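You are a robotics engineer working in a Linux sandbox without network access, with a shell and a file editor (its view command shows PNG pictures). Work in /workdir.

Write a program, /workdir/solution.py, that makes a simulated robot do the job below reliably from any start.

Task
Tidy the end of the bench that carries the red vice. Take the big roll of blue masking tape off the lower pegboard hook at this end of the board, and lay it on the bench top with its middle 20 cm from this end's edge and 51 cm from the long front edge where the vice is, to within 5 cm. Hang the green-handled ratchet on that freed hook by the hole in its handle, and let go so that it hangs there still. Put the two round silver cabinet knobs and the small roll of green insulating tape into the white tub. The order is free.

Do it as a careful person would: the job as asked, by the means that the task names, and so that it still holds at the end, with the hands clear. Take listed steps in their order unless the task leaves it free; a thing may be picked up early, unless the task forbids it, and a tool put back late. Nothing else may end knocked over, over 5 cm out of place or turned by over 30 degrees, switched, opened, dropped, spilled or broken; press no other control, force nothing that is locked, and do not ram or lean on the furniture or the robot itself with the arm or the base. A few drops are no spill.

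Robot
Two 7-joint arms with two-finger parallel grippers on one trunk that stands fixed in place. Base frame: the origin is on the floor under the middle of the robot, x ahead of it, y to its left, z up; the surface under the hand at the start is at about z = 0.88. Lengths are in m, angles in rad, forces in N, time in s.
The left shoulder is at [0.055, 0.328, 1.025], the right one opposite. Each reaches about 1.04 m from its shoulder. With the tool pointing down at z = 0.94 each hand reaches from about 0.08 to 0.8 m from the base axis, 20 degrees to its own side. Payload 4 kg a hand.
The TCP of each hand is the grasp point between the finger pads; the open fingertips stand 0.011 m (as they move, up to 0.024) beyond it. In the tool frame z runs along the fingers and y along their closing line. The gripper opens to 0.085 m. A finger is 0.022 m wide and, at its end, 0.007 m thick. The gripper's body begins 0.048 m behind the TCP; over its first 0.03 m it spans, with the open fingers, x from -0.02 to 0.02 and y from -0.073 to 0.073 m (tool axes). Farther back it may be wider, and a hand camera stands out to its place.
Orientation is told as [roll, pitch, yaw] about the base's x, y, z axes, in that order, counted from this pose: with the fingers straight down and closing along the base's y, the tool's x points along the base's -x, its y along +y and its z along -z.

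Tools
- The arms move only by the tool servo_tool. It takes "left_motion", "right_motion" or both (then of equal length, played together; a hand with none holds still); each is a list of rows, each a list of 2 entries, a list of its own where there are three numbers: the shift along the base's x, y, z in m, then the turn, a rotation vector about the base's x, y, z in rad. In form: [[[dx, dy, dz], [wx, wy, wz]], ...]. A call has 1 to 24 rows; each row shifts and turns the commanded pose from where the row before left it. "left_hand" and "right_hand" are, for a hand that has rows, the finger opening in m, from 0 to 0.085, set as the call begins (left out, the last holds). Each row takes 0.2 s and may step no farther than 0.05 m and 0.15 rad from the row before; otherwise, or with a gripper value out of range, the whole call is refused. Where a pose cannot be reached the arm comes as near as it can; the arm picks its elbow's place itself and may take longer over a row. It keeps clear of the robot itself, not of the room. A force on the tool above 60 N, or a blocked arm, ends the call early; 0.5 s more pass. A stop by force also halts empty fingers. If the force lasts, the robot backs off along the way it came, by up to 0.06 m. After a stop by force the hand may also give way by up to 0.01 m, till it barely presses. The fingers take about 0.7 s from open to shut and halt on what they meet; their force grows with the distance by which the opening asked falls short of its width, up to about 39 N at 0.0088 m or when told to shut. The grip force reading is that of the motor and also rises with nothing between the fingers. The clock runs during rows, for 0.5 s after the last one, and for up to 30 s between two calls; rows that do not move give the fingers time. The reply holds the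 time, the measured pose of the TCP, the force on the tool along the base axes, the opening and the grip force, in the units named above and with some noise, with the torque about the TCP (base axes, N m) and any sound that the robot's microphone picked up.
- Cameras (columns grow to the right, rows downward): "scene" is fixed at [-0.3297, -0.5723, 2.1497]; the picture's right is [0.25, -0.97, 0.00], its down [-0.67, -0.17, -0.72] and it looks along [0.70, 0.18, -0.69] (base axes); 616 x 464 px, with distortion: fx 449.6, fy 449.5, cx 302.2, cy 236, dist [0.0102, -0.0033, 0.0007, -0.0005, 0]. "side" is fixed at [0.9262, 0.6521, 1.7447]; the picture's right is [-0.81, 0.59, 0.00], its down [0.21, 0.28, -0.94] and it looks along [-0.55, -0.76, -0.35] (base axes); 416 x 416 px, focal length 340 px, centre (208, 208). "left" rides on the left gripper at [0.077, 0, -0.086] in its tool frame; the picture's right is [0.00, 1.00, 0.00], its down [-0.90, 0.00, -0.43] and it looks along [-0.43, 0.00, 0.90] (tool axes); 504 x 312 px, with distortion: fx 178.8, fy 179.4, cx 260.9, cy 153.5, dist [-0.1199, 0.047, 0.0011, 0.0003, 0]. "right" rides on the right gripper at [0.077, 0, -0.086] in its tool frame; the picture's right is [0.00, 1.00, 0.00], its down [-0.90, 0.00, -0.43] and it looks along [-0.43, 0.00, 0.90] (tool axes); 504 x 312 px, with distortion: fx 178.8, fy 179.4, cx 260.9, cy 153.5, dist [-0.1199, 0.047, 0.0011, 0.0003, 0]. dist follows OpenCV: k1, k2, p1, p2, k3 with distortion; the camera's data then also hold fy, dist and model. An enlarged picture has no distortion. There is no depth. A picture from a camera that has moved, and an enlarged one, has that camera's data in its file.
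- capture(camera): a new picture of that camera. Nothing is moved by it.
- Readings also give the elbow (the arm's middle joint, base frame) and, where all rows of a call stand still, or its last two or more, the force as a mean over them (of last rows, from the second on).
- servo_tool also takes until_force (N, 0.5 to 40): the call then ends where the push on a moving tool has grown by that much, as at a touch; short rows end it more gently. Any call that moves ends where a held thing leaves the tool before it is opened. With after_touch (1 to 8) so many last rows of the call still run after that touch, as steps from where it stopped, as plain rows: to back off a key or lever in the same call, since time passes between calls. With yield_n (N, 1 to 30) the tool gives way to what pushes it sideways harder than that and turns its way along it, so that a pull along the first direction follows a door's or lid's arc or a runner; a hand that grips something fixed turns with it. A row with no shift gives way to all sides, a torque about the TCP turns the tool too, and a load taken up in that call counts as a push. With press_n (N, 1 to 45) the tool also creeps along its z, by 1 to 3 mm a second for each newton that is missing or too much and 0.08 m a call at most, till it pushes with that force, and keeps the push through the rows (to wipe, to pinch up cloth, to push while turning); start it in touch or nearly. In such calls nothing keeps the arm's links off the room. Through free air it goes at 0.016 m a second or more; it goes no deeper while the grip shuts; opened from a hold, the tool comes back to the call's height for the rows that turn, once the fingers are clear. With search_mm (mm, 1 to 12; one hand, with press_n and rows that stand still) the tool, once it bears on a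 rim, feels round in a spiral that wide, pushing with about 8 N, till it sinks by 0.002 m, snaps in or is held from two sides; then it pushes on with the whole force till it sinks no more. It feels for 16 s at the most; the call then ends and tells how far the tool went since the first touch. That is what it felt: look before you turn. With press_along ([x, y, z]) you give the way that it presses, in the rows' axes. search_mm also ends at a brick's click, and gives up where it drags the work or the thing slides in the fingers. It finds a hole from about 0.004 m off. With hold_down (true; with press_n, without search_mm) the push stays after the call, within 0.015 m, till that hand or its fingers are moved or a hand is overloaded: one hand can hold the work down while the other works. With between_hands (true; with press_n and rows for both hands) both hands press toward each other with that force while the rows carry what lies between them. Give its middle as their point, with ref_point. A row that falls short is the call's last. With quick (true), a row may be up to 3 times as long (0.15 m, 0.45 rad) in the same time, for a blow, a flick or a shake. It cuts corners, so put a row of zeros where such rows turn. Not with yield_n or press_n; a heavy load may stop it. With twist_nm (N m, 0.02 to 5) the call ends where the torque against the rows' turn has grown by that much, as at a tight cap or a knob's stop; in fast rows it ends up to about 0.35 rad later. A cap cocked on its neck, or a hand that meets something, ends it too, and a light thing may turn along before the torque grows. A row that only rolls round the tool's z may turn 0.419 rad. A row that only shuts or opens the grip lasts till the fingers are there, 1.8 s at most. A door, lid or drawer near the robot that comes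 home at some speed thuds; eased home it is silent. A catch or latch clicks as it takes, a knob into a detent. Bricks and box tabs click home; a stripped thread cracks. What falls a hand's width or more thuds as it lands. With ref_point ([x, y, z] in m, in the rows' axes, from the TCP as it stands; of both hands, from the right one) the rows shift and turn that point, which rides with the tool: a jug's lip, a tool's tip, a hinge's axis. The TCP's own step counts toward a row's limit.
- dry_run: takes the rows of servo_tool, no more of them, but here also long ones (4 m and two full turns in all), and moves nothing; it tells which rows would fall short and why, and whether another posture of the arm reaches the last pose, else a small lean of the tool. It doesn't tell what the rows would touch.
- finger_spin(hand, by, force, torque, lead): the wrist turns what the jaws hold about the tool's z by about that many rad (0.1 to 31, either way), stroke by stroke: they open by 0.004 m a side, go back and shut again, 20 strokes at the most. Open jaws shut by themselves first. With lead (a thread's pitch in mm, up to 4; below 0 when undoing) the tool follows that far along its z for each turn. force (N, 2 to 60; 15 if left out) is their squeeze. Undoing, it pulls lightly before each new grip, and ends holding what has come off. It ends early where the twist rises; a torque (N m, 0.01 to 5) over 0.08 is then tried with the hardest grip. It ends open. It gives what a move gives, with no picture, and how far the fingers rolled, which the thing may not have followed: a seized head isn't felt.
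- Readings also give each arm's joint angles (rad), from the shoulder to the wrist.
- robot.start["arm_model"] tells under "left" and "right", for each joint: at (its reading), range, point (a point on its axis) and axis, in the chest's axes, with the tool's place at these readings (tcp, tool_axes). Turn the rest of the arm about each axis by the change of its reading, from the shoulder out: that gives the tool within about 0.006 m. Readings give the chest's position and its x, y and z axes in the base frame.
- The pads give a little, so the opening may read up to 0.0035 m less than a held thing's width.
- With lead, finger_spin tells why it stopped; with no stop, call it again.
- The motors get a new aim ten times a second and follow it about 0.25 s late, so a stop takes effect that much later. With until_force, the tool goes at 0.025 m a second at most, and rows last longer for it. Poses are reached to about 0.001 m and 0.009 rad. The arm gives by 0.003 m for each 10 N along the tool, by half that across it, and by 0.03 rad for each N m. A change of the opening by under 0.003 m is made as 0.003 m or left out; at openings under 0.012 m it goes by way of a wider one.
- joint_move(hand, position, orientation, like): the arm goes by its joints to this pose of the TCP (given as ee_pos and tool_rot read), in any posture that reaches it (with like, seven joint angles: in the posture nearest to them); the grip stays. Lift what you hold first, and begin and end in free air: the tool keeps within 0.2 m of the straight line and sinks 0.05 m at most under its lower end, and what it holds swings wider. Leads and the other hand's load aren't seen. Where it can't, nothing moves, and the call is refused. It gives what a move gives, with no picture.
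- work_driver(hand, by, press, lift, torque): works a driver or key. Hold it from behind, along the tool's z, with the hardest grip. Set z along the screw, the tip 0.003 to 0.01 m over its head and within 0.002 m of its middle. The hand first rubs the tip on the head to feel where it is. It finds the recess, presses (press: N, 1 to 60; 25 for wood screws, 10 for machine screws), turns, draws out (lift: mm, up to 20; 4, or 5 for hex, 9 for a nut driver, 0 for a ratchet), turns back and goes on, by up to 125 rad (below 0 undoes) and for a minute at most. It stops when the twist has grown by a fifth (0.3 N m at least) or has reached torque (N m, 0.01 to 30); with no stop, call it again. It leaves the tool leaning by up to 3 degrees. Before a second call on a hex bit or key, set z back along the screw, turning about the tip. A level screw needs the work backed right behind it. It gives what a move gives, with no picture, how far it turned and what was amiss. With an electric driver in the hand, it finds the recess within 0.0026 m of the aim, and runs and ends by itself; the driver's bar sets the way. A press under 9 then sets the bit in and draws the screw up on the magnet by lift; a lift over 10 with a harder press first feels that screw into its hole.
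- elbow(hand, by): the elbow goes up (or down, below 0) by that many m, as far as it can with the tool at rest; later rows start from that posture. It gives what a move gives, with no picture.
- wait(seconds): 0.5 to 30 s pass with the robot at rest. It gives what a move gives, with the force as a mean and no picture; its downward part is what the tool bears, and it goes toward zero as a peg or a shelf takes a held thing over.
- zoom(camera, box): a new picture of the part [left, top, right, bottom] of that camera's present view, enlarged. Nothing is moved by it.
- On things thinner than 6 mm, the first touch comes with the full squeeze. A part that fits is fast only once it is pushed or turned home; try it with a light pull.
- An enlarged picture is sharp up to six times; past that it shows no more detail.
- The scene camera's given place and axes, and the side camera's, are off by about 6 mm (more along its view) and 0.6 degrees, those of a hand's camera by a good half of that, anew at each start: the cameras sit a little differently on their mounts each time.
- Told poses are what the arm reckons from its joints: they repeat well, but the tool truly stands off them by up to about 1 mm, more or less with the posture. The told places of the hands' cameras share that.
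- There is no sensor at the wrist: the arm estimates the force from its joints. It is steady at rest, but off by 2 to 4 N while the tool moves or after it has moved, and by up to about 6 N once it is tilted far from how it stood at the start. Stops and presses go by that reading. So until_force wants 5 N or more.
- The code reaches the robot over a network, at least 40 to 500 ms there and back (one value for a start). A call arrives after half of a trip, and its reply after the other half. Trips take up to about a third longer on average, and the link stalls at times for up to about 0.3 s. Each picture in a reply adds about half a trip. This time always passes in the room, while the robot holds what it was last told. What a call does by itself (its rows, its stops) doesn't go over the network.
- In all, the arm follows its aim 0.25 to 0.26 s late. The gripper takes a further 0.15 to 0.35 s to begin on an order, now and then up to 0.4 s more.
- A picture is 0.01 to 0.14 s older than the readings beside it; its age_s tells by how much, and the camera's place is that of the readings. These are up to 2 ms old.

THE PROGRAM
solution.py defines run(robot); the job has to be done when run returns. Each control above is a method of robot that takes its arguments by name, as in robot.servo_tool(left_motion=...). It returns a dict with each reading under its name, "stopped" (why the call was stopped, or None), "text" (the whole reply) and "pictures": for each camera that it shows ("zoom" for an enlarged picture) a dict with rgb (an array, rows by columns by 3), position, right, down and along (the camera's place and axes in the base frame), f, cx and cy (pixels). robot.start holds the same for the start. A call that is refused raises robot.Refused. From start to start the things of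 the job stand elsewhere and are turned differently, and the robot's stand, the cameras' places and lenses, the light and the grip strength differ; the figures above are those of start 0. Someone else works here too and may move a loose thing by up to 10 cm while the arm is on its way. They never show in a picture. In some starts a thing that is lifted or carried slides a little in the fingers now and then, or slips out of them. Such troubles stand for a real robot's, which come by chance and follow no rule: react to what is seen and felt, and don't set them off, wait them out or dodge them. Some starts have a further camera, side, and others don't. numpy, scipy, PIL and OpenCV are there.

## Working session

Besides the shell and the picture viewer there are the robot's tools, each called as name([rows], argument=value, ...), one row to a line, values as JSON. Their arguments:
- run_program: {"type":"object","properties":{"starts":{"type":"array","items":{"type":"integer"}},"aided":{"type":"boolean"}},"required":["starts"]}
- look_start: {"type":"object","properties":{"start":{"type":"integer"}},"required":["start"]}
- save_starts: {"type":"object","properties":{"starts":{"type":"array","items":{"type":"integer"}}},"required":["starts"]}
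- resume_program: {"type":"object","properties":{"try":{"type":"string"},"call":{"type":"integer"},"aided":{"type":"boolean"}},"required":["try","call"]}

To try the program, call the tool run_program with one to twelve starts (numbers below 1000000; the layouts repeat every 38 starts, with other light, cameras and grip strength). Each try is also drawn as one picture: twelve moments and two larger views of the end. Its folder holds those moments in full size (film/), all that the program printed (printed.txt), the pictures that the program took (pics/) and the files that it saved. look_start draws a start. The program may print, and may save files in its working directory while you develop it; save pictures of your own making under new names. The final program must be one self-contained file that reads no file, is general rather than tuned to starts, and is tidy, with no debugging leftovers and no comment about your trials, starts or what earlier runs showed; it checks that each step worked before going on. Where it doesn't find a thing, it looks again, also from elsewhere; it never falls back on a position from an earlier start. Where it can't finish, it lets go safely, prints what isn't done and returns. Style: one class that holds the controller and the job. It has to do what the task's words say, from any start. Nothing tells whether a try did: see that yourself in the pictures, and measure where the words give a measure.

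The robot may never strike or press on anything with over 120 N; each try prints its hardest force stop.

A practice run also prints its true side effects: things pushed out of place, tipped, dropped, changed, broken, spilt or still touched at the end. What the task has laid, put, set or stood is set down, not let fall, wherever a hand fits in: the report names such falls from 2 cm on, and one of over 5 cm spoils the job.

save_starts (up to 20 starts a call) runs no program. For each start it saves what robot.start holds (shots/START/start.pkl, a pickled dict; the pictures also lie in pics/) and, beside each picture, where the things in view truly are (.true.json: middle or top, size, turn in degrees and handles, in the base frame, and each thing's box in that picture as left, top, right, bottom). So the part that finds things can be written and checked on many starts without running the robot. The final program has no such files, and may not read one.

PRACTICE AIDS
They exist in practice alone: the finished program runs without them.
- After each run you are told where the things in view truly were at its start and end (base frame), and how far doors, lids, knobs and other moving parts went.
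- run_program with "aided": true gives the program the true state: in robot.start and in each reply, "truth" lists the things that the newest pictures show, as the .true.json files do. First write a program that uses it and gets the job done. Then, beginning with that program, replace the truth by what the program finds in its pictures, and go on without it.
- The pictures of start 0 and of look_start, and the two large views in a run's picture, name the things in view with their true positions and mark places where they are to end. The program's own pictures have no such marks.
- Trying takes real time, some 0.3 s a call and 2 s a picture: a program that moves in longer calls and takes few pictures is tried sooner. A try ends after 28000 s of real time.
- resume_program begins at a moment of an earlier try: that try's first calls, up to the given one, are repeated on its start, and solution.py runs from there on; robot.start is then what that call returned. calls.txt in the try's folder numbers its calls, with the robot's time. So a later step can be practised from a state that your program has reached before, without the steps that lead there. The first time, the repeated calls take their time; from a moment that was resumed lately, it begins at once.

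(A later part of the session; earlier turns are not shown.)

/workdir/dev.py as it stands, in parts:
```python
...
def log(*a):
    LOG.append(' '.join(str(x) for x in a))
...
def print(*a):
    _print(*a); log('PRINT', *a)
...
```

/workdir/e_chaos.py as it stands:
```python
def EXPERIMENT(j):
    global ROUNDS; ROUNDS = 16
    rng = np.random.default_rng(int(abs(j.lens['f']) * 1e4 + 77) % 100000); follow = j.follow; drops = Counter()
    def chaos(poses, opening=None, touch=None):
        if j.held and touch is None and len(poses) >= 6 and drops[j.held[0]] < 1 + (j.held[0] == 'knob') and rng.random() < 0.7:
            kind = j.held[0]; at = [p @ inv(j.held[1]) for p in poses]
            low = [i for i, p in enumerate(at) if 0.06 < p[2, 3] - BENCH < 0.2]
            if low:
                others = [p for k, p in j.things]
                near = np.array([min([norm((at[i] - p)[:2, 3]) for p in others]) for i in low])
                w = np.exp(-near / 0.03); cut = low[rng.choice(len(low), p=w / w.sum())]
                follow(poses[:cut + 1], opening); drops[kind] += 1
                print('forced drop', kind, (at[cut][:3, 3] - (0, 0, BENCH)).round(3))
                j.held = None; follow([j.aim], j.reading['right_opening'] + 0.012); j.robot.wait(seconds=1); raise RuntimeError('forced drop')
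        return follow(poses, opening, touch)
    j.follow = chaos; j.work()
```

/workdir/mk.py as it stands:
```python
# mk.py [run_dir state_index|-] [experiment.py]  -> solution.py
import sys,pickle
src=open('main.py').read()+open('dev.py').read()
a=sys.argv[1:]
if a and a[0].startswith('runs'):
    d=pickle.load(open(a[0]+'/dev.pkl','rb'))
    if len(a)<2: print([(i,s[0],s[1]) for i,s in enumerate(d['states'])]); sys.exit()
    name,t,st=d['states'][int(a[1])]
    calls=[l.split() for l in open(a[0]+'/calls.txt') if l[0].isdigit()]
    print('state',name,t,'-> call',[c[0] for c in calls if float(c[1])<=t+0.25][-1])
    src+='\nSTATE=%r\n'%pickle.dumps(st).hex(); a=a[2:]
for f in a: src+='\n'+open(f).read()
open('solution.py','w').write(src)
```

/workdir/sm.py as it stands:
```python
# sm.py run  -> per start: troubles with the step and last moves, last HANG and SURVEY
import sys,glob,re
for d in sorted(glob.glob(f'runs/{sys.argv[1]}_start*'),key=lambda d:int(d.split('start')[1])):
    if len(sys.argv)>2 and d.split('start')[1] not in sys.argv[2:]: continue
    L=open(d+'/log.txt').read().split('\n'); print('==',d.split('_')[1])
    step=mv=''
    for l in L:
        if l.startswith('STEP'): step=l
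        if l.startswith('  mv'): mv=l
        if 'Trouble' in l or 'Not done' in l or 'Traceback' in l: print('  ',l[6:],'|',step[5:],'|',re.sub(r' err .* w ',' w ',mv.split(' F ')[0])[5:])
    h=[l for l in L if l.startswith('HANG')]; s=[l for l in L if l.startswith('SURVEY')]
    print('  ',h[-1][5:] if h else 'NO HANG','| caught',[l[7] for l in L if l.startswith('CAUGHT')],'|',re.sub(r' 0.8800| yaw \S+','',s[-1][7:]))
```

```bash
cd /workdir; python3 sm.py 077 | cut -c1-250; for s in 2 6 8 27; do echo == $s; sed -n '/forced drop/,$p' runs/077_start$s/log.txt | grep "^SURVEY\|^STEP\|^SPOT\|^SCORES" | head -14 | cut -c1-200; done
```

```text
== start2
   Trouble: the fingers touched something on their way to the tape. | pick tape t 39.4 | t=84.3 (0.5047 -0.1193 1.0087) hlb [-15.0, -0.0, 0.0] w 0.03
   Trouble: forced drop. | thread  t 371.4 | t=385.1 (0.3767 -0.5589 1.6243) hlb [-86.0, 83.0, -2.0] w 0.04
   view 71 score 1.11 hole [ -0.3  -4.9 -15.6] swing 1 | caught ['T'] | corner (0.2010 -0.1110) tub(0.4620 -0.2720) roll(0.4000 -0.6230) tub: ['tape', 'knob', 'knob']
== start6
   Trouble: forced drop. | thread  t 263.9 | t=275.0 (0.3756 -0.5581 1.6209) hlb [-85.0, 83.0, -2.0] w 0.04
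   view 60 score 1.09 hole [ -2.3  -6.3 -14.2] swing 1 | caught ['T'] | corner (0.1990 -0.1090) tub(0.6884 -0.2438) roll(0.3983 -0.6175) tub: ['tape', 'knob', 'knob']
== start8
   Trouble: the ratchet slipped from the fingers. | put  t 194.6 | t=198.4 (0.3889 -0.5999 1.0040) hlb [-141.0, -0.0, -0.0] w 0.0
   Trouble: forced drop. | thread  t 341.3 | t=346.2 (0.3723 -0.5716 1.4725) hlb [-90.0, 90.0, 0.0] w 0.04
   view 66 score 1.09 hole [  1.7  -4.9 -15.6] swing 1 | caught ['T'] | corner (0.1510 -0.1590) tub(0.4170 -0.3650) roll(0.3553 -0.6919) tub: ['tape', 'knob', 'knob']
== start27
   Trouble: the ratchet slipped from the fingers. | put  t 184.6 | t=190.3 (0.4993 -0.5904 1.0053) hlb [87.0, 0.0, 0.0] w 0.0
   Trouble: forced drop. | thread  t 327.8 | t=337.5 (0.3847 -0.5445 1.5687) hlb [-85.0, 85.0, -2.0] w 0.0399
   Trouble: the ratchet slipped from the fingers. | pick ratchet t 429.7 | t=441.5 (0.5056 -0.5799 1.0038) hlb [-90.0, 55.0, -0.0] w 0.0
   view 73 score 1.09 hole [ -0.3  -4.9 -15.6] swing 1 | caught ['T'] | corner (0.2010 -0.1090) tub(0.4362 -0.3678) roll(0.4000 -0.6229) tub: ['tape', 'knob', 'knob']
== 2
SCORES tub[1.07, 0.68] ratchet[0.75, 0.59, 0.43] roll[0.75, 0.12] tape[0.15, 0.14] knob[0.51, 0.46, 0.43]
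SCORES tub[1.06, 0.65] ratchet[1.01, 0.74, 0.45] roll[0.84, 0.15] tape[0.0, 0.0] knob[0.52, 0.48, 0.34] fallen knob[0.53, 0.46, 0.44]
SURVEY corner (0.2010 -0.1110 0.8800) tub(0.4620 -0.2720 0.8800) yaw -91.2 ratchet(0.3511 -0.7478 0.8972) yaw 98.8 roll(0.3960 -0.6710 0.8800) yaw 178.8 tub: ['tape', 'knob', 'knob']
STEP deliver ratchet t 475.1
STEP pick ratchet t 475.1
SPOT ratchet view 57 score 1.01 (0.3504 -0.7498 0.8969) yaw 97.8 shift [-0.7 -2.1]
STEP put  t 520.2
SPOT ratchet view 58 score 1.14 (0.5060 -0.5880 0.8800) yaw 89.3 shift [ 0. -2.]
STEP deliver roll t 538.3
STEP pick roll t 538.3
SPOT roll view 59 score 0.69 (0.3960 -0.6730 0.8800) yaw -91.2 shift [-0. -2.]
STEP put  t 557.2
SPOT roll view 60 score 0.71 (0.4000 -0.6240 0.8800) yaw -90.0 shift [-1. -3.]
STEP hang_ratchet  t 569.1
== 6
SCORES tub[1.14, 0.7] ratchet[0.6, 0.4] roll[0.6, 0.15] tape[0.0, 0.0] knob[0.5, 0.47, 0.45]
SCORES tub[1.11, 0.71] ratchet[1.11, 0.79, 0.42] roll[0.81, 0.1] tape[0.0, 0.0] knob[0.48, 0.46, 0.36] fallen knob[0.46, 0.45, 0.43]
SURVEY corner (0.1990 -0.1090 0.8800) tub(0.6884 -0.2438 0.8800) yaw -39.9 ratchet(0.3602 -0.7482 0.9040) yaw 97.6 roll(0.3983 -0.7415 0.8800) yaw -130.0 tub: ['tape', 'knob', 'knob']
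STEP deliver ratchet t 355.9
STEP pick ratchet t 355.9
SPOT ratchet view 46 score 1.13 (0.3614 -0.7500 0.9041) yaw 97.6 shift [ 1.3 -1.8]
STEP put  t 398.4
SPOT ratchet view 47 score 1.10 (0.5060 -0.5840 0.8800) yaw 90.0 shift [2. 0.]
STEP deliver roll t 411.5
STEP pick roll t 411.5
SPOT roll view 48 score 0.77 (0.4000 -0.7439 0.8800) yaw -145.0 shift [ 1.7 -2.5]
STEP put  t 427.9
SPOT roll view 49 score 0.69 (0.3990 -0.6190 0.8800) yaw -90.0 shift [0. 0.]
STEP hang_ratchet  t 439.8
== 8
SCORES tub[1.06, 0.64] ratchet[0.64, 0.51, 0.43] roll[0.79, 0.16] tape[0.17, 0.16] knob[0.42, 0.4, 0.37]
SCORES tub[1.04, 0.63] ratchet[1.06, 0.91, 0.42] roll[0.85, 0.14] tape[0.0, 0.0] knob[0.42, 0.41, 0.34] fallen knob[0.46, 0.46, 0.45]
SURVEY corner (0.1510 -0.1590 0.8800) tub(0.4170 -0.3650 0.8800) yaw 56.2 ratchet(0.3823 -0.7671 0.9001) yaw 92.9 roll(0.3553 -0.6919 0.8800) yaw -33.9 tub: ['tape', 'knob', 'knob']
STEP deliver ratchet t 425.4
STEP pick ratchet t 425.4
SPOT ratchet view 54 score 1.09 (0.3823 -0.7661 0.9001) yaw 92.2 shift [-0.  1.]
STEP put  t 468.8
SPOT ratchet view 55 score 1.14 (0.4580 -0.6690 0.8800) yaw 90.0 shift [2. 0.]
STEP hang_ratchet  t 481.8
STEP pick ratchet t 490.0
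SPOT ratchet view 56 score 1.11 (0.4570 -0.6700 0.8800) yaw 90.7 shift [ 0. -1.]
STEP thread  t 502.6
SCORES tub[1.06, 0.64] ratchet[0.46, 0.42] roll[0.85, 0.15] tape[0.0, 0.0] knob[0.41, 0.41, 0.38]
SURVEY corner (0.1510 -0.1590 0.8800) tub(0.4170 -0.3650 0.8800) yaw 56.3 roll(0.3553 -0.6919 0.8800) yaw -33.8 tub: ['tape', 'knob', 'knob']
== 27
SCORES tub[1.08, 0.57] ratchet[0.8, 0.7, 0.45] roll[0.85, 0.1] tape[0.0, 0.0] knob[0.49, 0.47, 0.39]
SURVEY corner (0.2010 -0.1090 0.8800) tub(0.4362 -0.3678 0.8800) yaw -81.8 ratchet(0.3969 -0.7439 0.8975) yaw 93.4 roll(0.4000 -0.6229 0.8800) yaw -171.9 tub: ['tape', 'knob', 'knob']
STEP deliver ratchet t 375.9
STEP pick ratchet t 375.9
SPOT ratchet view 50 score 1.05 (0.3970 -0.7458 0.8971) yaw 94.1 shift [ 0.1 -2. ]
STEP put  t 410.6
SPOT ratchet view 51 score 1.13 (0.5060 -0.6210 0.8800) yaw 89.1 shift [ 0. -2.]
STEP hang_ratchet  t 423.7
STEP pick ratchet t 429.7
SPOT ratchet view 52 score 1.12 (0.5060 -0.6200 0.8800) yaw 89.3 shift [0. 0.]
SCORES tub[1.09, 0.58] ratchet[1.11, 0.65] roll[0.86, 0.14] tape[0.0, 0.0] knob[0.5, 0.47, 0.4]
SURVEY corner (0.2010 -0.1090 0.8800) tub(0.4361 -0.3678 0.8800) yaw -81.8 ratchet(0.5049 -0.6219 0.8800) yaw 89.4 roll(0.4001 -0.6238 0.8800) yaw -171.8 tub: ['tape', 'knob', 'knob']
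STEP hang_ratchet  t 474.6
STEP pick ratchet t 488.6
```

```bash
cd /workdir; python3 mk.py e_chaos.py
```

```text
(no output)
```

run_program(starts=[0,4,9,13,23,28])

```text
start 0: the program ran to its end; ended at 718 s after 297 calls; force stops 0; side effects: masking tape was dropped, not set down; picture: runs/078_start0/film.png
truly, at the start (base frame, m): masking tape middle [0.402, -0.794, 1.591], turned -11.0 degrees; ratchet middle [0.469, -0.521, 0.896], turned 169.0 degrees; bottom right pegboard hook top [0.402, -0.761, 1.629], turned 180.0 degrees; insulating tape middle [0.371, -0.331, 0.889], turned -139.0 degrees; weighing tub inside top [0.5, -0.383, 0.883], turned -84.0 degrees; cabinet knob middle [0.448, -0.197, 0.892], turned 44.0 degrees; cabinet knob middle [0.223, -0.349, 0.892], turned 155.0 degrees; weighing tub middle [0.5, -0.383, 0.905], turned -84.0 degrees; vice jaw middle [0.34, -0.097, 0.958], slid to 0.0 (shut 0.0, open 0.064); vice screw handle middle [0.316, -0.007, 0.93], turned to 0.0 degrees (shut 0.0, open 3840.0); bench grinder wheels middle [0.77, -0.43, 1.005], turned to 0.0 degrees (shut 0.0, open 180.0)
truly, at the end (base frame, m): masking tape middle [0.383, -0.602, 0.892], turned -75.0 degrees; ratchet middle [0.391, -0.667, 1.573], turned 90.0 degrees; bottom right pegboard hook top [0.402, -0.761, 1.629], turned 180.0 degrees; insulating tape middle [0.52, -0.406, 0.893], turned 93.0 degrees; weighing tub inside top [0.5, -0.383, 0.883], turned -84.0 degrees; cabinet knob middle [0.467, -0.382, 0.896], turned -44.0 degrees; cabinet knob middle [0.506, -0.345, 0.896], turned 125.0 degrees; weighing tub middle [0.5, -0.383, 0.905], turned -84.0 degrees; vice jaw middle [0.34, -0.097, 0.958], slid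 to 0.0 (shut 0.0, open 0.064); bench grinder wheels middle [0.77, -0.43, 1.005], turned to 0.0 degrees (shut 0.0, open 180.0); vice screw handle middle [0.316, -0.007, 0.93], turned to 0.0 degrees (shut 0.0, open 3840.0); bench grinder switch middle [0.77, -0.355, 0.908], turned to -7.0 degrees (shut -7.0, open 7.0)
truly, parts that move: vice jaw slides from 0 (shut) to 64 (open) mm: 0 at the start, 0 to 0 on the way, 0 at the end; vice screw handle turns from 0 (shut) to 3840 (open) degrees: 0 at the start, 0 to 0 on the way, 0 at the end; bench grinder wheels turns from 0 (shut) to 180 (open) degrees: 0 at the start, 0 to 0 on the way, 0 at the end; bench grinder switch turns from -7 (shut) to 7 (open) degrees: -7 at the start, -7 to -7 on the way, -7 at the end
forced drop tape [ 0.371 -0.33   0.067]
Trouble: forced drop.
forced drop knob [ 0.448 -0.196  0.1  ]
Trouble: forced drop.
forced drop knob [ 0.461 -0.233  0.067]
Trouble: forced drop.
forced drop roll [ 0.401 -0.596  0.139]
Trouble: forced drop.
The job is done.

start 4: the program ran to its end; ended at 1644 s after 625 calls; force stops 0; side effects: bench knob is still touched; masking tape was dropped, not set down; bench knob was dropped, not set down; cabinet knob was let fall 23 cm into its place; picture: runs/078_start4/film.png
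truly, at the start (base frame, m): masking tape middle [0.402, -0.794, 1.591], turned -11.0 degrees; ratchet middle [0.439, -0.361, 0.896], turned -135.0 degrees; bottom right pegboard hook top [0.402, -0.761, 1.629], turned 180.0 degrees; insulating tape middle [0.599, -0.154, 0.889], turned -118.0 degrees; weighing tub inside top [0.753, -0.268, 0.883], turned 97.0 degrees; cabinet knob middle [0.231, -0.399, 0.892], turned 2.0 degrees; cabinet knob middle [0.225, -0.304, 0.892], turned -5.0 degrees; vice jaw middle [0.34, -0.097, 0.958], slid to 0.0 (shut 0.0, open 0.064); vice screw handle middle [0.316, -0.007, 0.93], turned to 0.0 degrees (shut 0.0, open 3840.0); bench grinder wheels middle [0.77, -0.43, 1.005], turned to 0.0 degrees (shut 0.0, open 180.0); weighing tub middle [0.753, -0.268, 0.905], turned 97.0 degrees
truly, at the end (base frame, m): masking tape middle [0.39, -0.596, 0.892], turned -74.0 degrees; ratchet middle [0.39, -0.667, 1.573], turned 90.0 degrees; bottom right pegboard hook top [0.402, -0.761, 1.629], turned 180.0 degrees; insulating tape middle [0.771, -0.29, 0.893], turned -111.0 degrees; weighing tub inside top [0.753, -0.268, 0.883], turned 97.0 degrees; cabinet knob middle [0.725, -0.275, 0.896], turned 106.0 degrees; cabinet knob middle [0.137, -0.252, 0.752], turned -27.0 degrees; vice jaw middle [0.34, -0.097, 0.958], slid to 0.0 (shut 0.0, open 0.064); bench grinder wheels middle [0.77, -0.43, 1.005], turned to 0.0 degrees (shut 0.0, open 180.0); vice screw handle middle [0.316, -0.007, 0.93], turned to 0.0 degrees (shut 0.0, open 3840.0); bench grinder switch middle [0.77, -0.355, 0.908], turned to -7.0 degrees (shut -7.0, open 7.0); weighing tub middle [0.753, -0.268, 0.905], turned 97.0 degrees
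truly, parts that move: vice jaw slides from 0 (shut) to 64 (open) mm: 0 at the start, 0 to 0 on the way, 0 at the end; vice screw handle turns from 0 (shut) to 3840 (open) degrees: 0 at the start, 0 to 0 on the way, 0 at the end; bench grinder wheels turns from 0 (shut) to 180 (open) degrees: 0 at the start, 0 to 0 on the way, 0 at the end; bench grinder switch turns from -7 (shut) to 7 (open) degrees: -7 at the start, -7 to -7 on the way, -7 at the end
forced drop tape [ 0.587 -0.148  0.065]
Trouble: forced drop.
forced drop knob [ 0.218 -0.286  0.098]
Trouble: forced drop.
forced drop knob [ 0.229 -0.387  0.065]
Trouble: forced drop.
forced drop roll [ 0.401 -0.596  0.139]
Trouble: forced drop.
Trouble: the knob is not found.
Trouble: the knob is not found.
Trouble: the knob is not found.
Trouble: the knob is not found.
Trouble: the knob is not found.
Trouble: the knob is not found.
Not done: putting both knobs into the tub.

start 9: the program ran to its end; ended at 1707 s after 661 calls; force stops 0; side effects: masking tape was dropped, not set down; picture: runs/078_start9/film.png
truly, at the start (base frame, m): masking tape middle [0.402, -0.794, 1.591], turned -11.0 degrees; ratchet middle [0.39, -0.548, 0.896], turned 0.0 degrees; bottom right pegboard hook top [0.402, -0.761, 1.629], turned 180.0 degrees; insulating tape middle [0.559, -0.175, 0.889], turned 44.0 degrees; weighing tub inside top [0.484, -0.407, 0.883], turned -68.0 degrees; cabinet knob middle [0.532, -0.597, 0.892], turned -160.0 degrees; cabinet knob middle [0.451, -0.286, 0.892], turned 46.0 degrees; weighing tub middle [0.484, -0.407, 0.905], turned -68.0 degrees; vice jaw middle [0.34, -0.097, 0.958], slid to 0.0 (shut 0.0, open 0.064); vice screw handle middle [0.316, -0.007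, 0.93], turned to 0.0 degrees (shut 0.0, open 3840.0); bench grinder wheels middle [0.77, -0.43, 1.005], turned to 0.0 degrees (shut 0.0, open 180.0)
truly, at the end (base frame, m): masking tape middle [0.367, -0.604, 0.892], turned -28.0 degrees; ratchet middle [0.391, -0.667, 1.573], turned 90.0 degrees; bottom right pegboard hook top [0.402, -0.761, 1.629], turned 180.0 degrees; insulating tape middle [0.479, -0.436, 0.893], turned 55.0 degrees; weighing tub inside top [0.484, -0.407, 0.883], turned -68.0 degrees; cabinet knob middle [0.463, -0.379, 0.896], turned -144.0 degrees; cabinet knob middle [0.51, -0.396, 0.896], turned 162.0 degrees; weighing tub middle [0.484, -0.407, 0.905], turned -68.0 degrees; vice jaw middle [0.34, -0.097, 0.958], slid to 0.0 (shut 0.0, open 0.064); bench grinder wheels middle [0.77, -0.43, 1.005], turned to 0.0 degrees (shut 0.0, open 180.0); vice screw handle middle [0.316, -0.007, 0.93], turned to 0.0 degrees (shut 0.0, open 3840.0); bench grinder switch middle [0.77, -0.355, 0.908], turned to -7.0 degrees (shut -7.0, open 7.0)
truly, parts that move: vice jaw slides from 0 (shut) to 64 (open) mm: 0 at the start, 0 to 0 on the way, 0 at the end; vice screw handle turns from 0 (shut) to 3840 (open) degrees: 0 at the start, 0 to 0 on the way, 0 at the end; bench grinder wheels turns from 0 (shut) to 180 (open) degrees: 0 at the start, 0 to 0 on the way, 0 at the end; bench grinder switch turns from -7 (shut) to 7 (open) degrees: -7 at the start, -7 to -7 on the way, -7 at the end
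forced drop tape [ 0.558 -0.175  0.067]
Trouble: forced drop.
Trouble: the fingers did not shut on the knob.
forced drop knob [ 0.383 -0.318  0.1  ]
Trouble: forced drop.
forced drop knob [ 0.531 -0.596  0.067]
Trouble: forced drop.
forced drop roll [ 0.375 -0.595  0.094]
Trouble: forced drop.
Trouble: the ratchet lay too cramped to be taken.
Trouble: the ratchet lay too cramped to be taken.
Trouble: the ratchet does not lie right to be taken for hanging.
Trouble: the ratchet does not lie right to be taken for hanging.
Trouble: the ratchet does not lie right to be taken for hanging.
Trouble: the ratchet lay too cramped to be taken.
forced drop ratchet [ 0.503 -0.609  0.169]
Trouble: forced drop.
The job is done.

start 13: the program ran to its end; ended at 853 s after 343 calls; force stops 0; side effects: none; picture: runs/078_start13/film.png
truly, at the start (base frame, m): masking tape middle [0.402, -0.794, 1.591], turned -11.0 degrees; ratchet middle [0.528, -0.601, 0.896], turned 107.0 degrees; bottom right pegboard hook top [0.402, -0.761, 1.629], turned 180.0 degrees; insulating tape middle [0.296, -0.399, 0.889], turned -68.0 degrees; weighing tub inside top [0.51, -0.427, 0.883], turned 0.0 degrees; cabinet knob middle [0.571, -0.319, 0.892], turned 4.0 degrees; cabinet knob middle [0.335, -0.57, 0.892], turned -85.0 degrees; weighing tub middle [0.51, -0.427, 0.905], turned 0.0 degrees; vice jaw middle [0.34, -0.097, 0.958], slid to 0.0 (shut 0.0, open 0.064); vice screw handle middle [0.316, -0.007, 0.93], turned to 0.0 degrees (shut 0.0, open 3840.0); bench grinder wheels middle [0.77, -0.43, 1.005], turned to 0.0 degrees (shut 0.0, open 180.0)
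truly, at the end (base frame, m): masking tape middle [0.399, -0.618, 0.892], turned -73.0 degrees; ratchet middle [0.387, -0.668, 1.573], turned 93.0 degrees; bottom right pegboard hook top [0.402, -0.761, 1.629], turned 180.0 degrees; insulating tape middle [0.538, -0.44, 0.893], turned -77.0 degrees; weighing tub inside top [0.51, -0.425, 0.883], turned 0.0 degrees; cabinet knob middle [0.515, -0.393, 0.896], turned -103.0 degrees; cabinet knob middle [0.474, -0.435, 0.896], turned -3.0 degrees; weighing tub middle [0.51, -0.425, 0.905], turned 0.0 degrees; vice jaw middle [0.34, -0.097, 0.958], slid to 0.0 (shut 0.0, open 0.064); bench grinder wheels middle [0.77, -0.43, 1.005], turned to 0.0 degrees (shut 0.0, open 180.0); vice screw handle middle [0.316, -0.007, 0.93], turned to 0.0 degrees (shut 0.0, open 3840.0); bench grinder switch middle [0.77, -0.355, 0.908], turned to -7.0 degrees (shut -7.0, open 7.0)
truly, parts that move: vice jaw slides from 0 (shut) to 64 (open) mm: 0 at the start, 0 to 0 on the way, 0 at the end; vice screw handle turns from 0 (shut) to 3840 (open) degrees: 0 at the start, 0 to 0 on the way, 0 at the end; bench grinder wheels turns from 0 (shut) to 180 (open) degrees: 0 at the start, 0 to 0 on the way, 0 at the end; bench grinder switch turns from -7 (shut) to 7 (open) degrees: -7 at the start, -7 to -7 on the way, -7 at the end
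forced drop tape [ 0.296 -0.399  0.067]
Trouble: forced drop.
forced drop knob [ 0.552 -0.286  0.092]
Trouble: forced drop.
forced drop knob [ 0.336 -0.57   0.067]
Trouble: forced drop.
forced drop ratchet [ 0.505 -0.61   0.169]
Trouble: forced drop.
The job is done.

start 23: the program ran to its end; ended at 804 s after 318 calls; force stops 0; side effects: masking tape was dropped, not set down; picture: runs/078_start23/film.png
truly, at the start (base frame, m): masking tape middle [0.402, -0.794, 1.591], turned -11.0 degrees; ratchet middle [0.381, -0.49, 0.896], turned 18.0 degrees; bottom right pegboard hook top [0.402, -0.761, 1.629], turned 180.0 degrees; insulating tape middle [0.444, -0.198, 0.889], turned 133.0 degrees; weighing tub inside top [0.467, -0.343, 0.883], turned 83.0 degrees; cabinet knob middle [0.283, -0.572, 0.892], turned -91.0 degrees; cabinet knob middle [0.238, -0.5, 0.892], turned 15.0 degrees; weighing tub middle [0.467, -0.343, 0.905], turned 83.0 degrees; vice jaw middle [0.34, -0.097, 0.958], slid to 0.0 (shut 0.0, open 0.064); vice screw handle middle [0.316, -0.007, 0.93], turned to 0.0 degrees (shut 0.0, open 3840.0); bench grinder wheels middle [0.77, -0.43, 1.005], turned to 0.0 degrees (shut 0.0, open 180.0)
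truly, at the end (base frame, m): masking tape middle [0.386, -0.595, 0.892], turned -70.0 degrees; ratchet middle [0.391, -0.667, 1.573], turned 90.0 degrees; bottom right pegboard hook top [0.402, -0.761, 1.629], turned 180.0 degrees; insulating tape middle [0.45, -0.367, 0.893], turned 146.0 degrees; weighing tub inside top [0.467, -0.343, 0.883], turned 83.0 degrees; cabinet knob middle [0.463, -0.308, 0.896], turned -114.0 degrees; cabinet knob middle [0.497, -0.353, 0.896], turned -81.0 degrees; weighing tub middle [0.467, -0.343, 0.905], turned 83.0 degrees; vice jaw middle [0.34, -0.097, 0.958], slid to 0.0 (shut 0.0, open 0.064); bench grinder wheels middle [0.77, -0.43, 1.005], turned to 0.0 degrees (shut 0.0, open 180.0); vice screw handle middle [0.316, -0.007, 0.93], turned to 0.0 degrees (shut 0.0, open 3840.0); bench grinder switch middle [0.77, -0.355, 0.908], turned to -7.0 degrees (shut -7.0, open 7.0)
truly, parts that move: vice jaw slides from 0 (shut) to 64 (open) mm: 0 at the start, 0 to 0 on the way, 0 at the end; vice screw handle turns from 0 (shut) to 3840 (open) degrees: 0 at the start, 0 to 0 on the way, 0 at the end; bench grinder wheels turns from 0 (shut) to 180 (open) degrees: 0 at the start, 0 to 0 on the way, 0 at the end; bench grinder switch turns from -7 (shut) to 7 (open) degrees: -7 at the start, -7 to -7 on the way, -7 at the end
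forced drop tape [ 0.445 -0.197  0.067]
Trouble: forced drop.
forced drop knob [ 0.238 -0.499  0.1  ]
Trouble: forced drop.
forced drop knob [ 0.283 -0.572  0.067]
Trouble: forced drop.
forced drop roll [ 0.401 -0.596  0.139]
Trouble: forced drop.
The job is done.

start 28: the program ran to its end; ended at 700 s after 288 calls; force stops 0; side effects: none; picture: runs/078_start28/film.png
truly, at the start (base frame, m): masking tape middle [0.402, -0.794, 1.591], turned -11.0 degrees; ratchet middle [0.37, -0.518, 0.896], turned 0.0 degrees; bottom right pegboard hook top [0.402, -0.761, 1.629], turned 180.0 degrees; insulating tape middle [0.558, -0.161, 0.889], turned -79.0 degrees; weighing tub inside top [0.529, -0.307, 0.883], turned 108.0 degrees; cabinet knob middle [0.511, -0.545, 0.892], turned 0.0 degrees; cabinet knob middle [0.42, -0.463, 0.892], turned -168.0 degrees; weighing tub middle [0.529, -0.307, 0.905], turned 108.0 degrees; vice jaw middle [0.34, -0.097, 0.958], slid to 0.0 (shut 0.0, open 0.064); vice screw handle middle [0.316, -0.007, 0.93], turned to 0.0 degrees (shut 0.0, open 3840.0); bench grinder wheels middle [0.77, -0.43, 1.005], turned to 0.0 degrees (shut 0.0, open 180.0)
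truly, at the end (base frame, m): masking tape middle [0.403, -0.621, 0.892], turned -105.0 degrees; ratchet middle [0.393, -0.666, 1.574], turned 90.0 degrees; bottom right pegboard hook top [0.402, -0.761, 1.629], turned 180.0 degrees; insulating tape middle [0.553, -0.327, 0.893], turned -33.0 degrees; weighing tub inside top [0.529, -0.307, 0.883], turned 109.0 degrees; cabinet knob middle [0.494, -0.298, 0.896], turned 93.0 degrees; cabinet knob middle [0.531, -0.269, 0.896], turned 174.0 degrees; weighing tub middle [0.529, -0.307, 0.905], turned 109.0 degrees; vice jaw middle [0.34, -0.097, 0.958], slid to 0.0 (shut 0.0, open 0.064); bench grinder wheels middle [0.77, -0.43, 1.005], turned to 0.0 degrees (shut 0.0, open 180.0); vice screw handle middle [0.316, -0.007, 0.93], turned to 0.0 degrees (shut 0.0, open 3840.0); bench grinder switch middle [0.77, -0.355, 0.908], turned to -7.0 degrees (shut -7.0, open 7.0)
truly, parts that move: vice jaw slides from 0 (shut) to 64 (open) mm: 0 at the start, 0 to 0 on the way, 0 at the end; vice screw handle turns from 0 (shut) to 3840 (open) degrees: 0 at the start, 0 to 0 on the way, 0 at the end; bench grinder wheels turns from 0 (shut) to 180 (open) degrees: 0 at the start, 0 to 0 on the way, 0 at the end; bench grinder switch turns from -7 (shut) to 7 (open) degrees: -7 at the start, -7 to -7 on the way, -7 at the end
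Trouble: the fingers did not shut on the tape.
forced drop tape [ 0.488 -0.19   0.065]
Trouble: forced drop.
forced drop knob [ 0.421 -0.463  0.1  ]
Trouble: forced drop.
forced drop knob [ 0.434 -0.458  0.067]
Trouble: forced drop.
forced drop roll [ 0.425 -0.597  0.094]
Trouble: forced drop.
The job is done.
```

```bash
cd /workdir; sed -n '/forced drop roll/,$p' runs/078_start9/log.txt | grep "^SURVEY\|^STEP\|^SPOT\|^PRINT" | cut -c1-230 | head -60
```

```text
PRINT forced drop roll [ 0.375 -0.595  0.094]
PRINT Trouble: forced drop.
SURVEY corner (0.1990 -0.1090 0.8800) tub(0.4836 -0.4064 0.8800) yaw -68.6 ratchet(0.2949 -0.5889 0.8800) yaw 91.1 roll(0.3643 -0.6011 0.8800) yaw -158.7 knob(0.4930 -0.6090 0.8800) yaw -158.7 fallen knob(0.3986 -0.3001 0.8800) ya
STEP deliver ratchet t 669.6
STEP draw_out ratchet t 669.6
SPOT ratchet view 105 score 0.93 (0.2939 -0.5879 0.8800) yaw 90.5 shift [-1.  1.]
PRINT Trouble: the ratchet lay too cramped to be taken.
SURVEY corner (0.1990 -0.1090 0.8800) tub(0.4836 -0.4065 0.8800) yaw -68.2 ratchet(0.2941 -0.5889 0.8800) yaw 90.8 roll(0.3643 -0.6011 0.8800) yaw -158.3 knob(0.4930 -0.6090 0.8800) yaw -158.3 fallen knob(0.3986 -0.3001 0.8800) ya
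STEP deliver ratchet t 801.9
STEP draw_out ratchet t 801.9
SPOT ratchet view 127 score 1.00 (0.2941 -0.5879 0.8800) yaw 90.8 shift [-0.  1.]
PRINT Trouble: the ratchet lay too cramped to be taken.
SURVEY corner (0.1990 -0.1090 0.8800) tub(0.4836 -0.4065 0.8800) yaw -68.1 ratchet(0.2941 -0.5889 0.8800) yaw 91.0 roll(0.3643 -0.6011 0.8800) yaw -158.2 knob(0.4930 -0.6090 0.8800) yaw -158.2 fallen knob(0.3986 -0.3001 0.8800) ya
STEP hang_ratchet  t 933.0
PRINT Trouble: the ratchet does not lie right to be taken for hanging.
SURVEY corner (0.1990 -0.1090 0.8800) tub(0.4837 -0.4065 0.8800) yaw -68.4 ratchet(0.2941 -0.5889 0.8800) yaw 90.4 roll(0.3643 -0.6011 0.8800) yaw -158.7 knob(0.4930 -0.6090 0.8800) yaw -158.7 fallen knob(0.3994 -0.2999 0.8800) ya
STEP hang_ratchet  t 1039.7
PRINT Trouble: the ratchet does not lie right to be taken for hanging.
SURVEY corner (0.1990 -0.1090 0.8800) tub(0.4836 -0.4065 0.8800) yaw -68.3 ratchet(0.2941 -0.5889 0.8800) yaw 90.8 roll(0.3646 -0.6021 0.8800) yaw -158.3 knob(0.4930 -0.6090 0.8800) yaw -158.3 fallen knob(0.3986 -0.3001 0.8800) ya
STEP hang_ratchet  t 1150.2
PRINT Trouble: the ratchet does not lie right to be taken for hanging.
SURVEY corner (0.1990 -0.1090 0.8800) tub(0.4836 -0.4065 0.8800) yaw -68.1 ratchet(0.2941 -0.5889 0.8800) yaw 90.9 roll(0.3643 -0.6011 0.8800) yaw -158.2 knob(0.4930 -0.6090 0.8800) yaw -158.2 fallen knob(0.3986 -0.3001 0.8800) ya
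STEP deliver knob t 1260.2
STEP pick knob t 1260.2
SPOT knob view 212 score 0.84 (0.4930 -0.6090 0.8800) yaw -83.2 shift [0. 0.]
STEP put  t 1303.9
SPOT tub view 213 score 1.15 (0.4840 -0.4074 0.8800) yaw -68.8 shift [ 0.4 -0.9]
STEP deliver knob t 1319.4
STEP pick fallen knob t 1319.4
SPOT fallen knob view 215 score 0.51 (0.3996 -0.2997 0.8800) yaw 111.8 shift [0.9 0.4]
STEP put  t 1346.1
SPOT tub view 216 score 1.05 (0.4846 -0.4061 0.8800) yaw -68.8 shift [0.9 0.4]
STEP deliver ratchet t 1370.4
STEP draw_out ratchet t 1370.4
SPOT ratchet view 219 score 0.98 (0.2941 -0.5879 0.8800) yaw 90.0 shift [-0.1  1. ]
PRINT Trouble: the ratchet lay too cramped to be taken.
SURVEY corner (0.1990 -0.1090 0.8800) tub(0.4836 -0.4065 0.8800) yaw -68.1 ratchet(0.2941 -0.5889 0.8800) yaw 91.0 roll(0.3646 -0.6021 0.8800) yaw -158.1 tub: ['tape', 'knob', 'knob']
STEP deliver ratchet t 1434.6
STEP pick ratchet t 1434.6
SPOT ratchet view 230 score 1.11 (0.2931 -0.5879 0.8800) yaw 90.3 shift [-1.  1.]
STEP put  t 1466.1
SPOT ratchet view 231 score 1.12 (0.5393 -0.6900 0.8800) yaw 107.2 shift [ 0.3 -1. ]
STEP hang_ratchet  t 1479.5
STEP pick ratchet t 1485.2
SPOT ratchet view 232 score 1.09 (0.5393 -0.6900 0.8800) yaw 107.2 shift [0. 0.]
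STEP thread  t 1497.8
PRINT forced drop ratchet [ 0.503 -0.609  0.169]
PRINT Trouble: forced drop.
SURVEY corner (0.1990 -0.1090 0.8800) tub(0.4836 -0.4065 0.8800) yaw -68.0 ratchet(0.5040 -0.6113 0.8800) yaw 104.8 roll(0.3672 -0.6032 0.8800) yaw -158.1 tub: ['tape', 'knob', 'knob']
STEP deliver ratchet t 1541.1
STEP pick ratchet t 1541.1
SPOT ratchet view 243 score 0.86 (0.5035 -0.6093 0.8800) yaw 103.9 shift [-0.5  1.9]
STEP put  t 1573.6
SPOT ratchet view 244 score 0.84 (0.5397 -0.6877 0.8800) yaw 106.5 shift [0.7 1.3]
STEP hang_ratchet  t 1586.1
STEP pick ratchet t 1592.5
SPOT ratchet view 245 score 1.09 (0.5396 -0.6909 0.8800) yaw 107.9 shift [-0.1 -3.2]
STEP thread  t 1605.1
SURVEY corner (0.1990 -0.1090 0.8800) tub(0.4837 -0.4064 0.8800) yaw -67.9 roll(0.3672 -0.6032 0.8800) yaw -158.0 tub: ['tape', 'knob', 'knob']
PRINT The job is done.
```

```bash
cd /workdir; python3 - <<'EOF'
import glob,re
for f in sorted(glob.glob('runs/0[5-7]*/log.txt')):
    if f[5:8] in ('055','068','069','074','078'): continue
    L=open(f).read().split('\n'); mv=step=''
    for i,l in enumerate(L):
        if l.startswith('  mv'): mv=l
        if l.startswith('STEP'): step=l
        m=re.search(r'the (\w+) slipped',l)
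        if m:
            s=next((x for x in L[i:] if x.startswith('SURVEY')),'')
            again=any(x.startswith('STEP pick') and m[1] in x for x in L[i:])
            cx,cy=map(float,re.search(r'corner \((\S+) (\S+)',s).groups()) if s else (0,0)
            p=list(map(float,re.search(r'\((\S+) (\S+) (\S+)\)',mv).groups()))
            found=[(float(a),float(b)) for a,b in re.findall(m[1]+r'\((\S+) (\S+) ',s)]
            d=min([((a-p[0])**2+(b-p[1])**2)**.5 for a,b in found],default=-1)
            print(f[5:-8],m[1],step.split()[1],'at edge %.3f front %.3f h %.3f'%(p[0]-cx,cy-p[1],p[2]-.88),'moved %.3f'%d,'' if again else 'NOT PICKED AGAIN')
EOF
```

```text
051_start17 knob pick at edge 0.058 front 0.330 h 0.090 moved 0.012 
051_start20 knob pick at edge 0.347 front 0.445 h 0.109 moved 0.028 
051_start20 knob put at edge 0.288 front 0.140 h 0.180 moved 0.093 
051_start20 ratchet put at edge 0.301 front 0.478 h 0.129 moved 0.046 
051_start20 ratchet thread at edge 0.190 front 0.406 h 0.733 moved -1.000 NOT PICKED AGAIN
051_start20 knob pick at edge 0.239 front 0.267 h 0.119 moved 0.005 
051_start24 tape put at edge 0.337 front 0.168 h 0.260 moved 0.101 
051_start24 tape put at edge 0.311 front 0.421 h 0.192 moved 0.080 NOT PICKED AGAIN
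052_start24 knob pick at edge 0.127 front 0.435 h 0.118 moved 0.002 
052_start24 ratchet thread at edge 0.188 front 0.503 h 0.691 moved -1.000 NOT PICKED AGAIN
052_start5 ratchet pick at edge 0.321 front 0.414 h 0.089 moved 0.025 
053_start12 knob pick at edge 0.058 front 0.400 h 0.097 moved 0.004 
053_start14 ratchet put at edge 0.332 front 0.518 h 0.106 moved 0.030 
053_start21 ratchet pick at edge 0.287 front 0.382 h 0.089 moved 0.029 
054_start29 knob pick at edge 0.174 front 0.444 h 0.125 moved 0.215 
054_start29 ratchet pick at edge 0.208 front 0.346 h 0.086 moved 0.029 
054_start29 ratchet pick at edge 0.307 front 0.365 h 0.075 moved 0.071 
054_start29 ratchet thread at edge 0.285 front 0.406 h 0.299 moved 0.042 
054_start34 ratchet pick at edge 0.130 front 0.434 h 0.095 moved 0.029 
056_start117 knob pick at edge 0.268 front 0.100 h 0.083 moved 0.029 
057_start200 tape put at edge 0.253 front 0.118 h 0.105 moved 0.063 
057_start207 ratchet pick at edge 0.298 front 0.262 h 0.071 moved 0.008 
057_start208 knob pick at edge 0.039 front 0.209 h 0.090 moved 0.014 
063_start212 knob pick at edge 0.028 front 0.092 h 0.098 moved 0.022 
063_start212 knob pick at edge 0.346 front 0.419 h 0.105 moved 0.027 
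063_start212 knob put at edge 0.364 front 0.117 h 0.179 moved 0.090 
063_start212 knob pick at edge 0.306 front 0.032 h 0.086 moved 0.036 
063_start213 ratchet put at edge 0.304 front 0.483 h 0.046 moved 0.029 
063_start213 roll put at edge 0.154 front 0.484 h 0.087 moved 0.048 NOT PICKED AGAIN
063_start220 knob put at edge 0.436 front 0.146 h 0.118 moved -1.000 NOT PICKED AGAIN
063_start222 knob put at edge 0.074 front 0.189 h 0.140 moved 0.042 
063_start222 ratchet pick at edge 0.298 front 0.343 h 0.084 moved 0.042 
063_start222 ratchet pick at edge 0.284 front 0.290 h 0.065 moved 0.082 
064_start20 ratchet thread at edge 0.292 front 0.369 h 0.207 moved 0.036 
064_start212 tape pick at edge 0.290 front 0.173 h 0.126 moved 0.028 
064_start212 knob pick at edge 0.348 front 0.421 h 0.125 moved 0.039 
064_start213 ratchet put at edge 0.304 front 0.482 h 0.125 moved 0.034 
064_start220 tape pick at edge 0.352 front 0.105 h 0.129 moved 0.024 
064_start220 knob pick at edge 0.326 front 0.316 h 0.099 moved 0.009 
064_start222 tape pick at edge 0.529 front 0.067 h 0.096 moved 0.037 
064_start24 tape pick at edge 0.306 front 0.096 h 0.092 moved 0.023 
064_start24 knob put at edge 0.340 front 0.159 h 0.122 moved 0.098 
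064_start29 knob pick at edge 0.037 front 0.318 h 0.086 moved 0.007 
064_start29 knob pick at edge 0.039 front 0.325 h 0.088 moved 0.008 
064_start29 ratchet pick at edge 0.208 front 0.346 h 0.126 moved 0.029 
064_start29 ratchet put at edge 0.306 front 0.448 h 0.077 moved 0.029 
064_start29 knob put at edge 0.234 front 0.243 h 0.132 moved 0.008 
064_start5 ratchet put at edge 0.307 front 0.457 h 0.049 moved 0.031 
064_start5 ratchet pick at edge 0.306 front 0.376 h 0.066 moved 0.076 
065_start223 knob put at edge 0.263 front 0.211 h 0.126 moved 0.145 
065_start225 ratchet pick at edge 0.259 front 0.439 h 0.114 moved 0.028 
065_start228 knob put at edge 0.160 front 0.258 h 0.133 moved 0.042 
065_start228 knob put at edge 0.230 front 0.269 h 0.134 moved 0.103 
065_start230 ratchet pick at edge 0.262 front 0.391 h 0.085 moved 0.028 
065_start230 roll put at edge 0.152 front 0.497 h 0.051 moved 0.053 NOT PICKED AGAIN
065_start232 knob put at edge 0.504 front 0.165 h 0.211 moved 0.050 
065_start233 ratchet put at edge 0.304 front 0.482 h 0.122 moved 0.026 
070_start3 ratchet pick at edge 0.233 front 0.393 h 0.112 moved 0.043 
071_start239 roll put at edge 0.428 front 0.045 h 0.296 moved 0.102 
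071_start239 ratchet pick at edge 0.303 front 0.249 h 0.081 moved 0.063 
071_start241 knob pick at edge 0.356 front 0.178 h 0.090 moved 0.019 
071_start244 knob put at edge 0.393 front 0.144 h 0.141 moved 0.072 
071_start245 ratchet thread at edge 0.286 front 0.223 h 0.305 moved 0.020 
071_start245 ratchet thread at edge 0.268 front 0.280 h 0.392 moved 0.026 
071_start245 ratchet pick at edge 0.276 front 0.183 h 0.082 moved 0.038 
071_start245 ratchet thread at edge 0.268 front 0.207 h 0.285 moved 0.014 
071_start247 ratchet pick at edge 0.308 front 0.389 h 0.082 moved 0.063 
075_start27 ratchet put at edge 0.232 front 0.451 h 0.126 moved 0.045 
075_start27 ratchet put at edge 0.306 front 0.482 h 0.085 moved 0.032 
075_start8 roll put at edge 0.159 front 0.478 h 0.072 moved 0.054 NOT PICKED AGAIN
075_start8 ratchet thread at edge 0.281 front 0.398 h 0.211 moved 0.039 
077_start27 ratchet put at edge 0.298 front 0.481 h 0.125 moved 0.038 
077_start27 ratchet pick at edge 0.305 front 0.471 h 0.124 moved 0.042 
077_start8 ratchet put at edge 0.238 front 0.441 h 0.124 moved 0.040 
```

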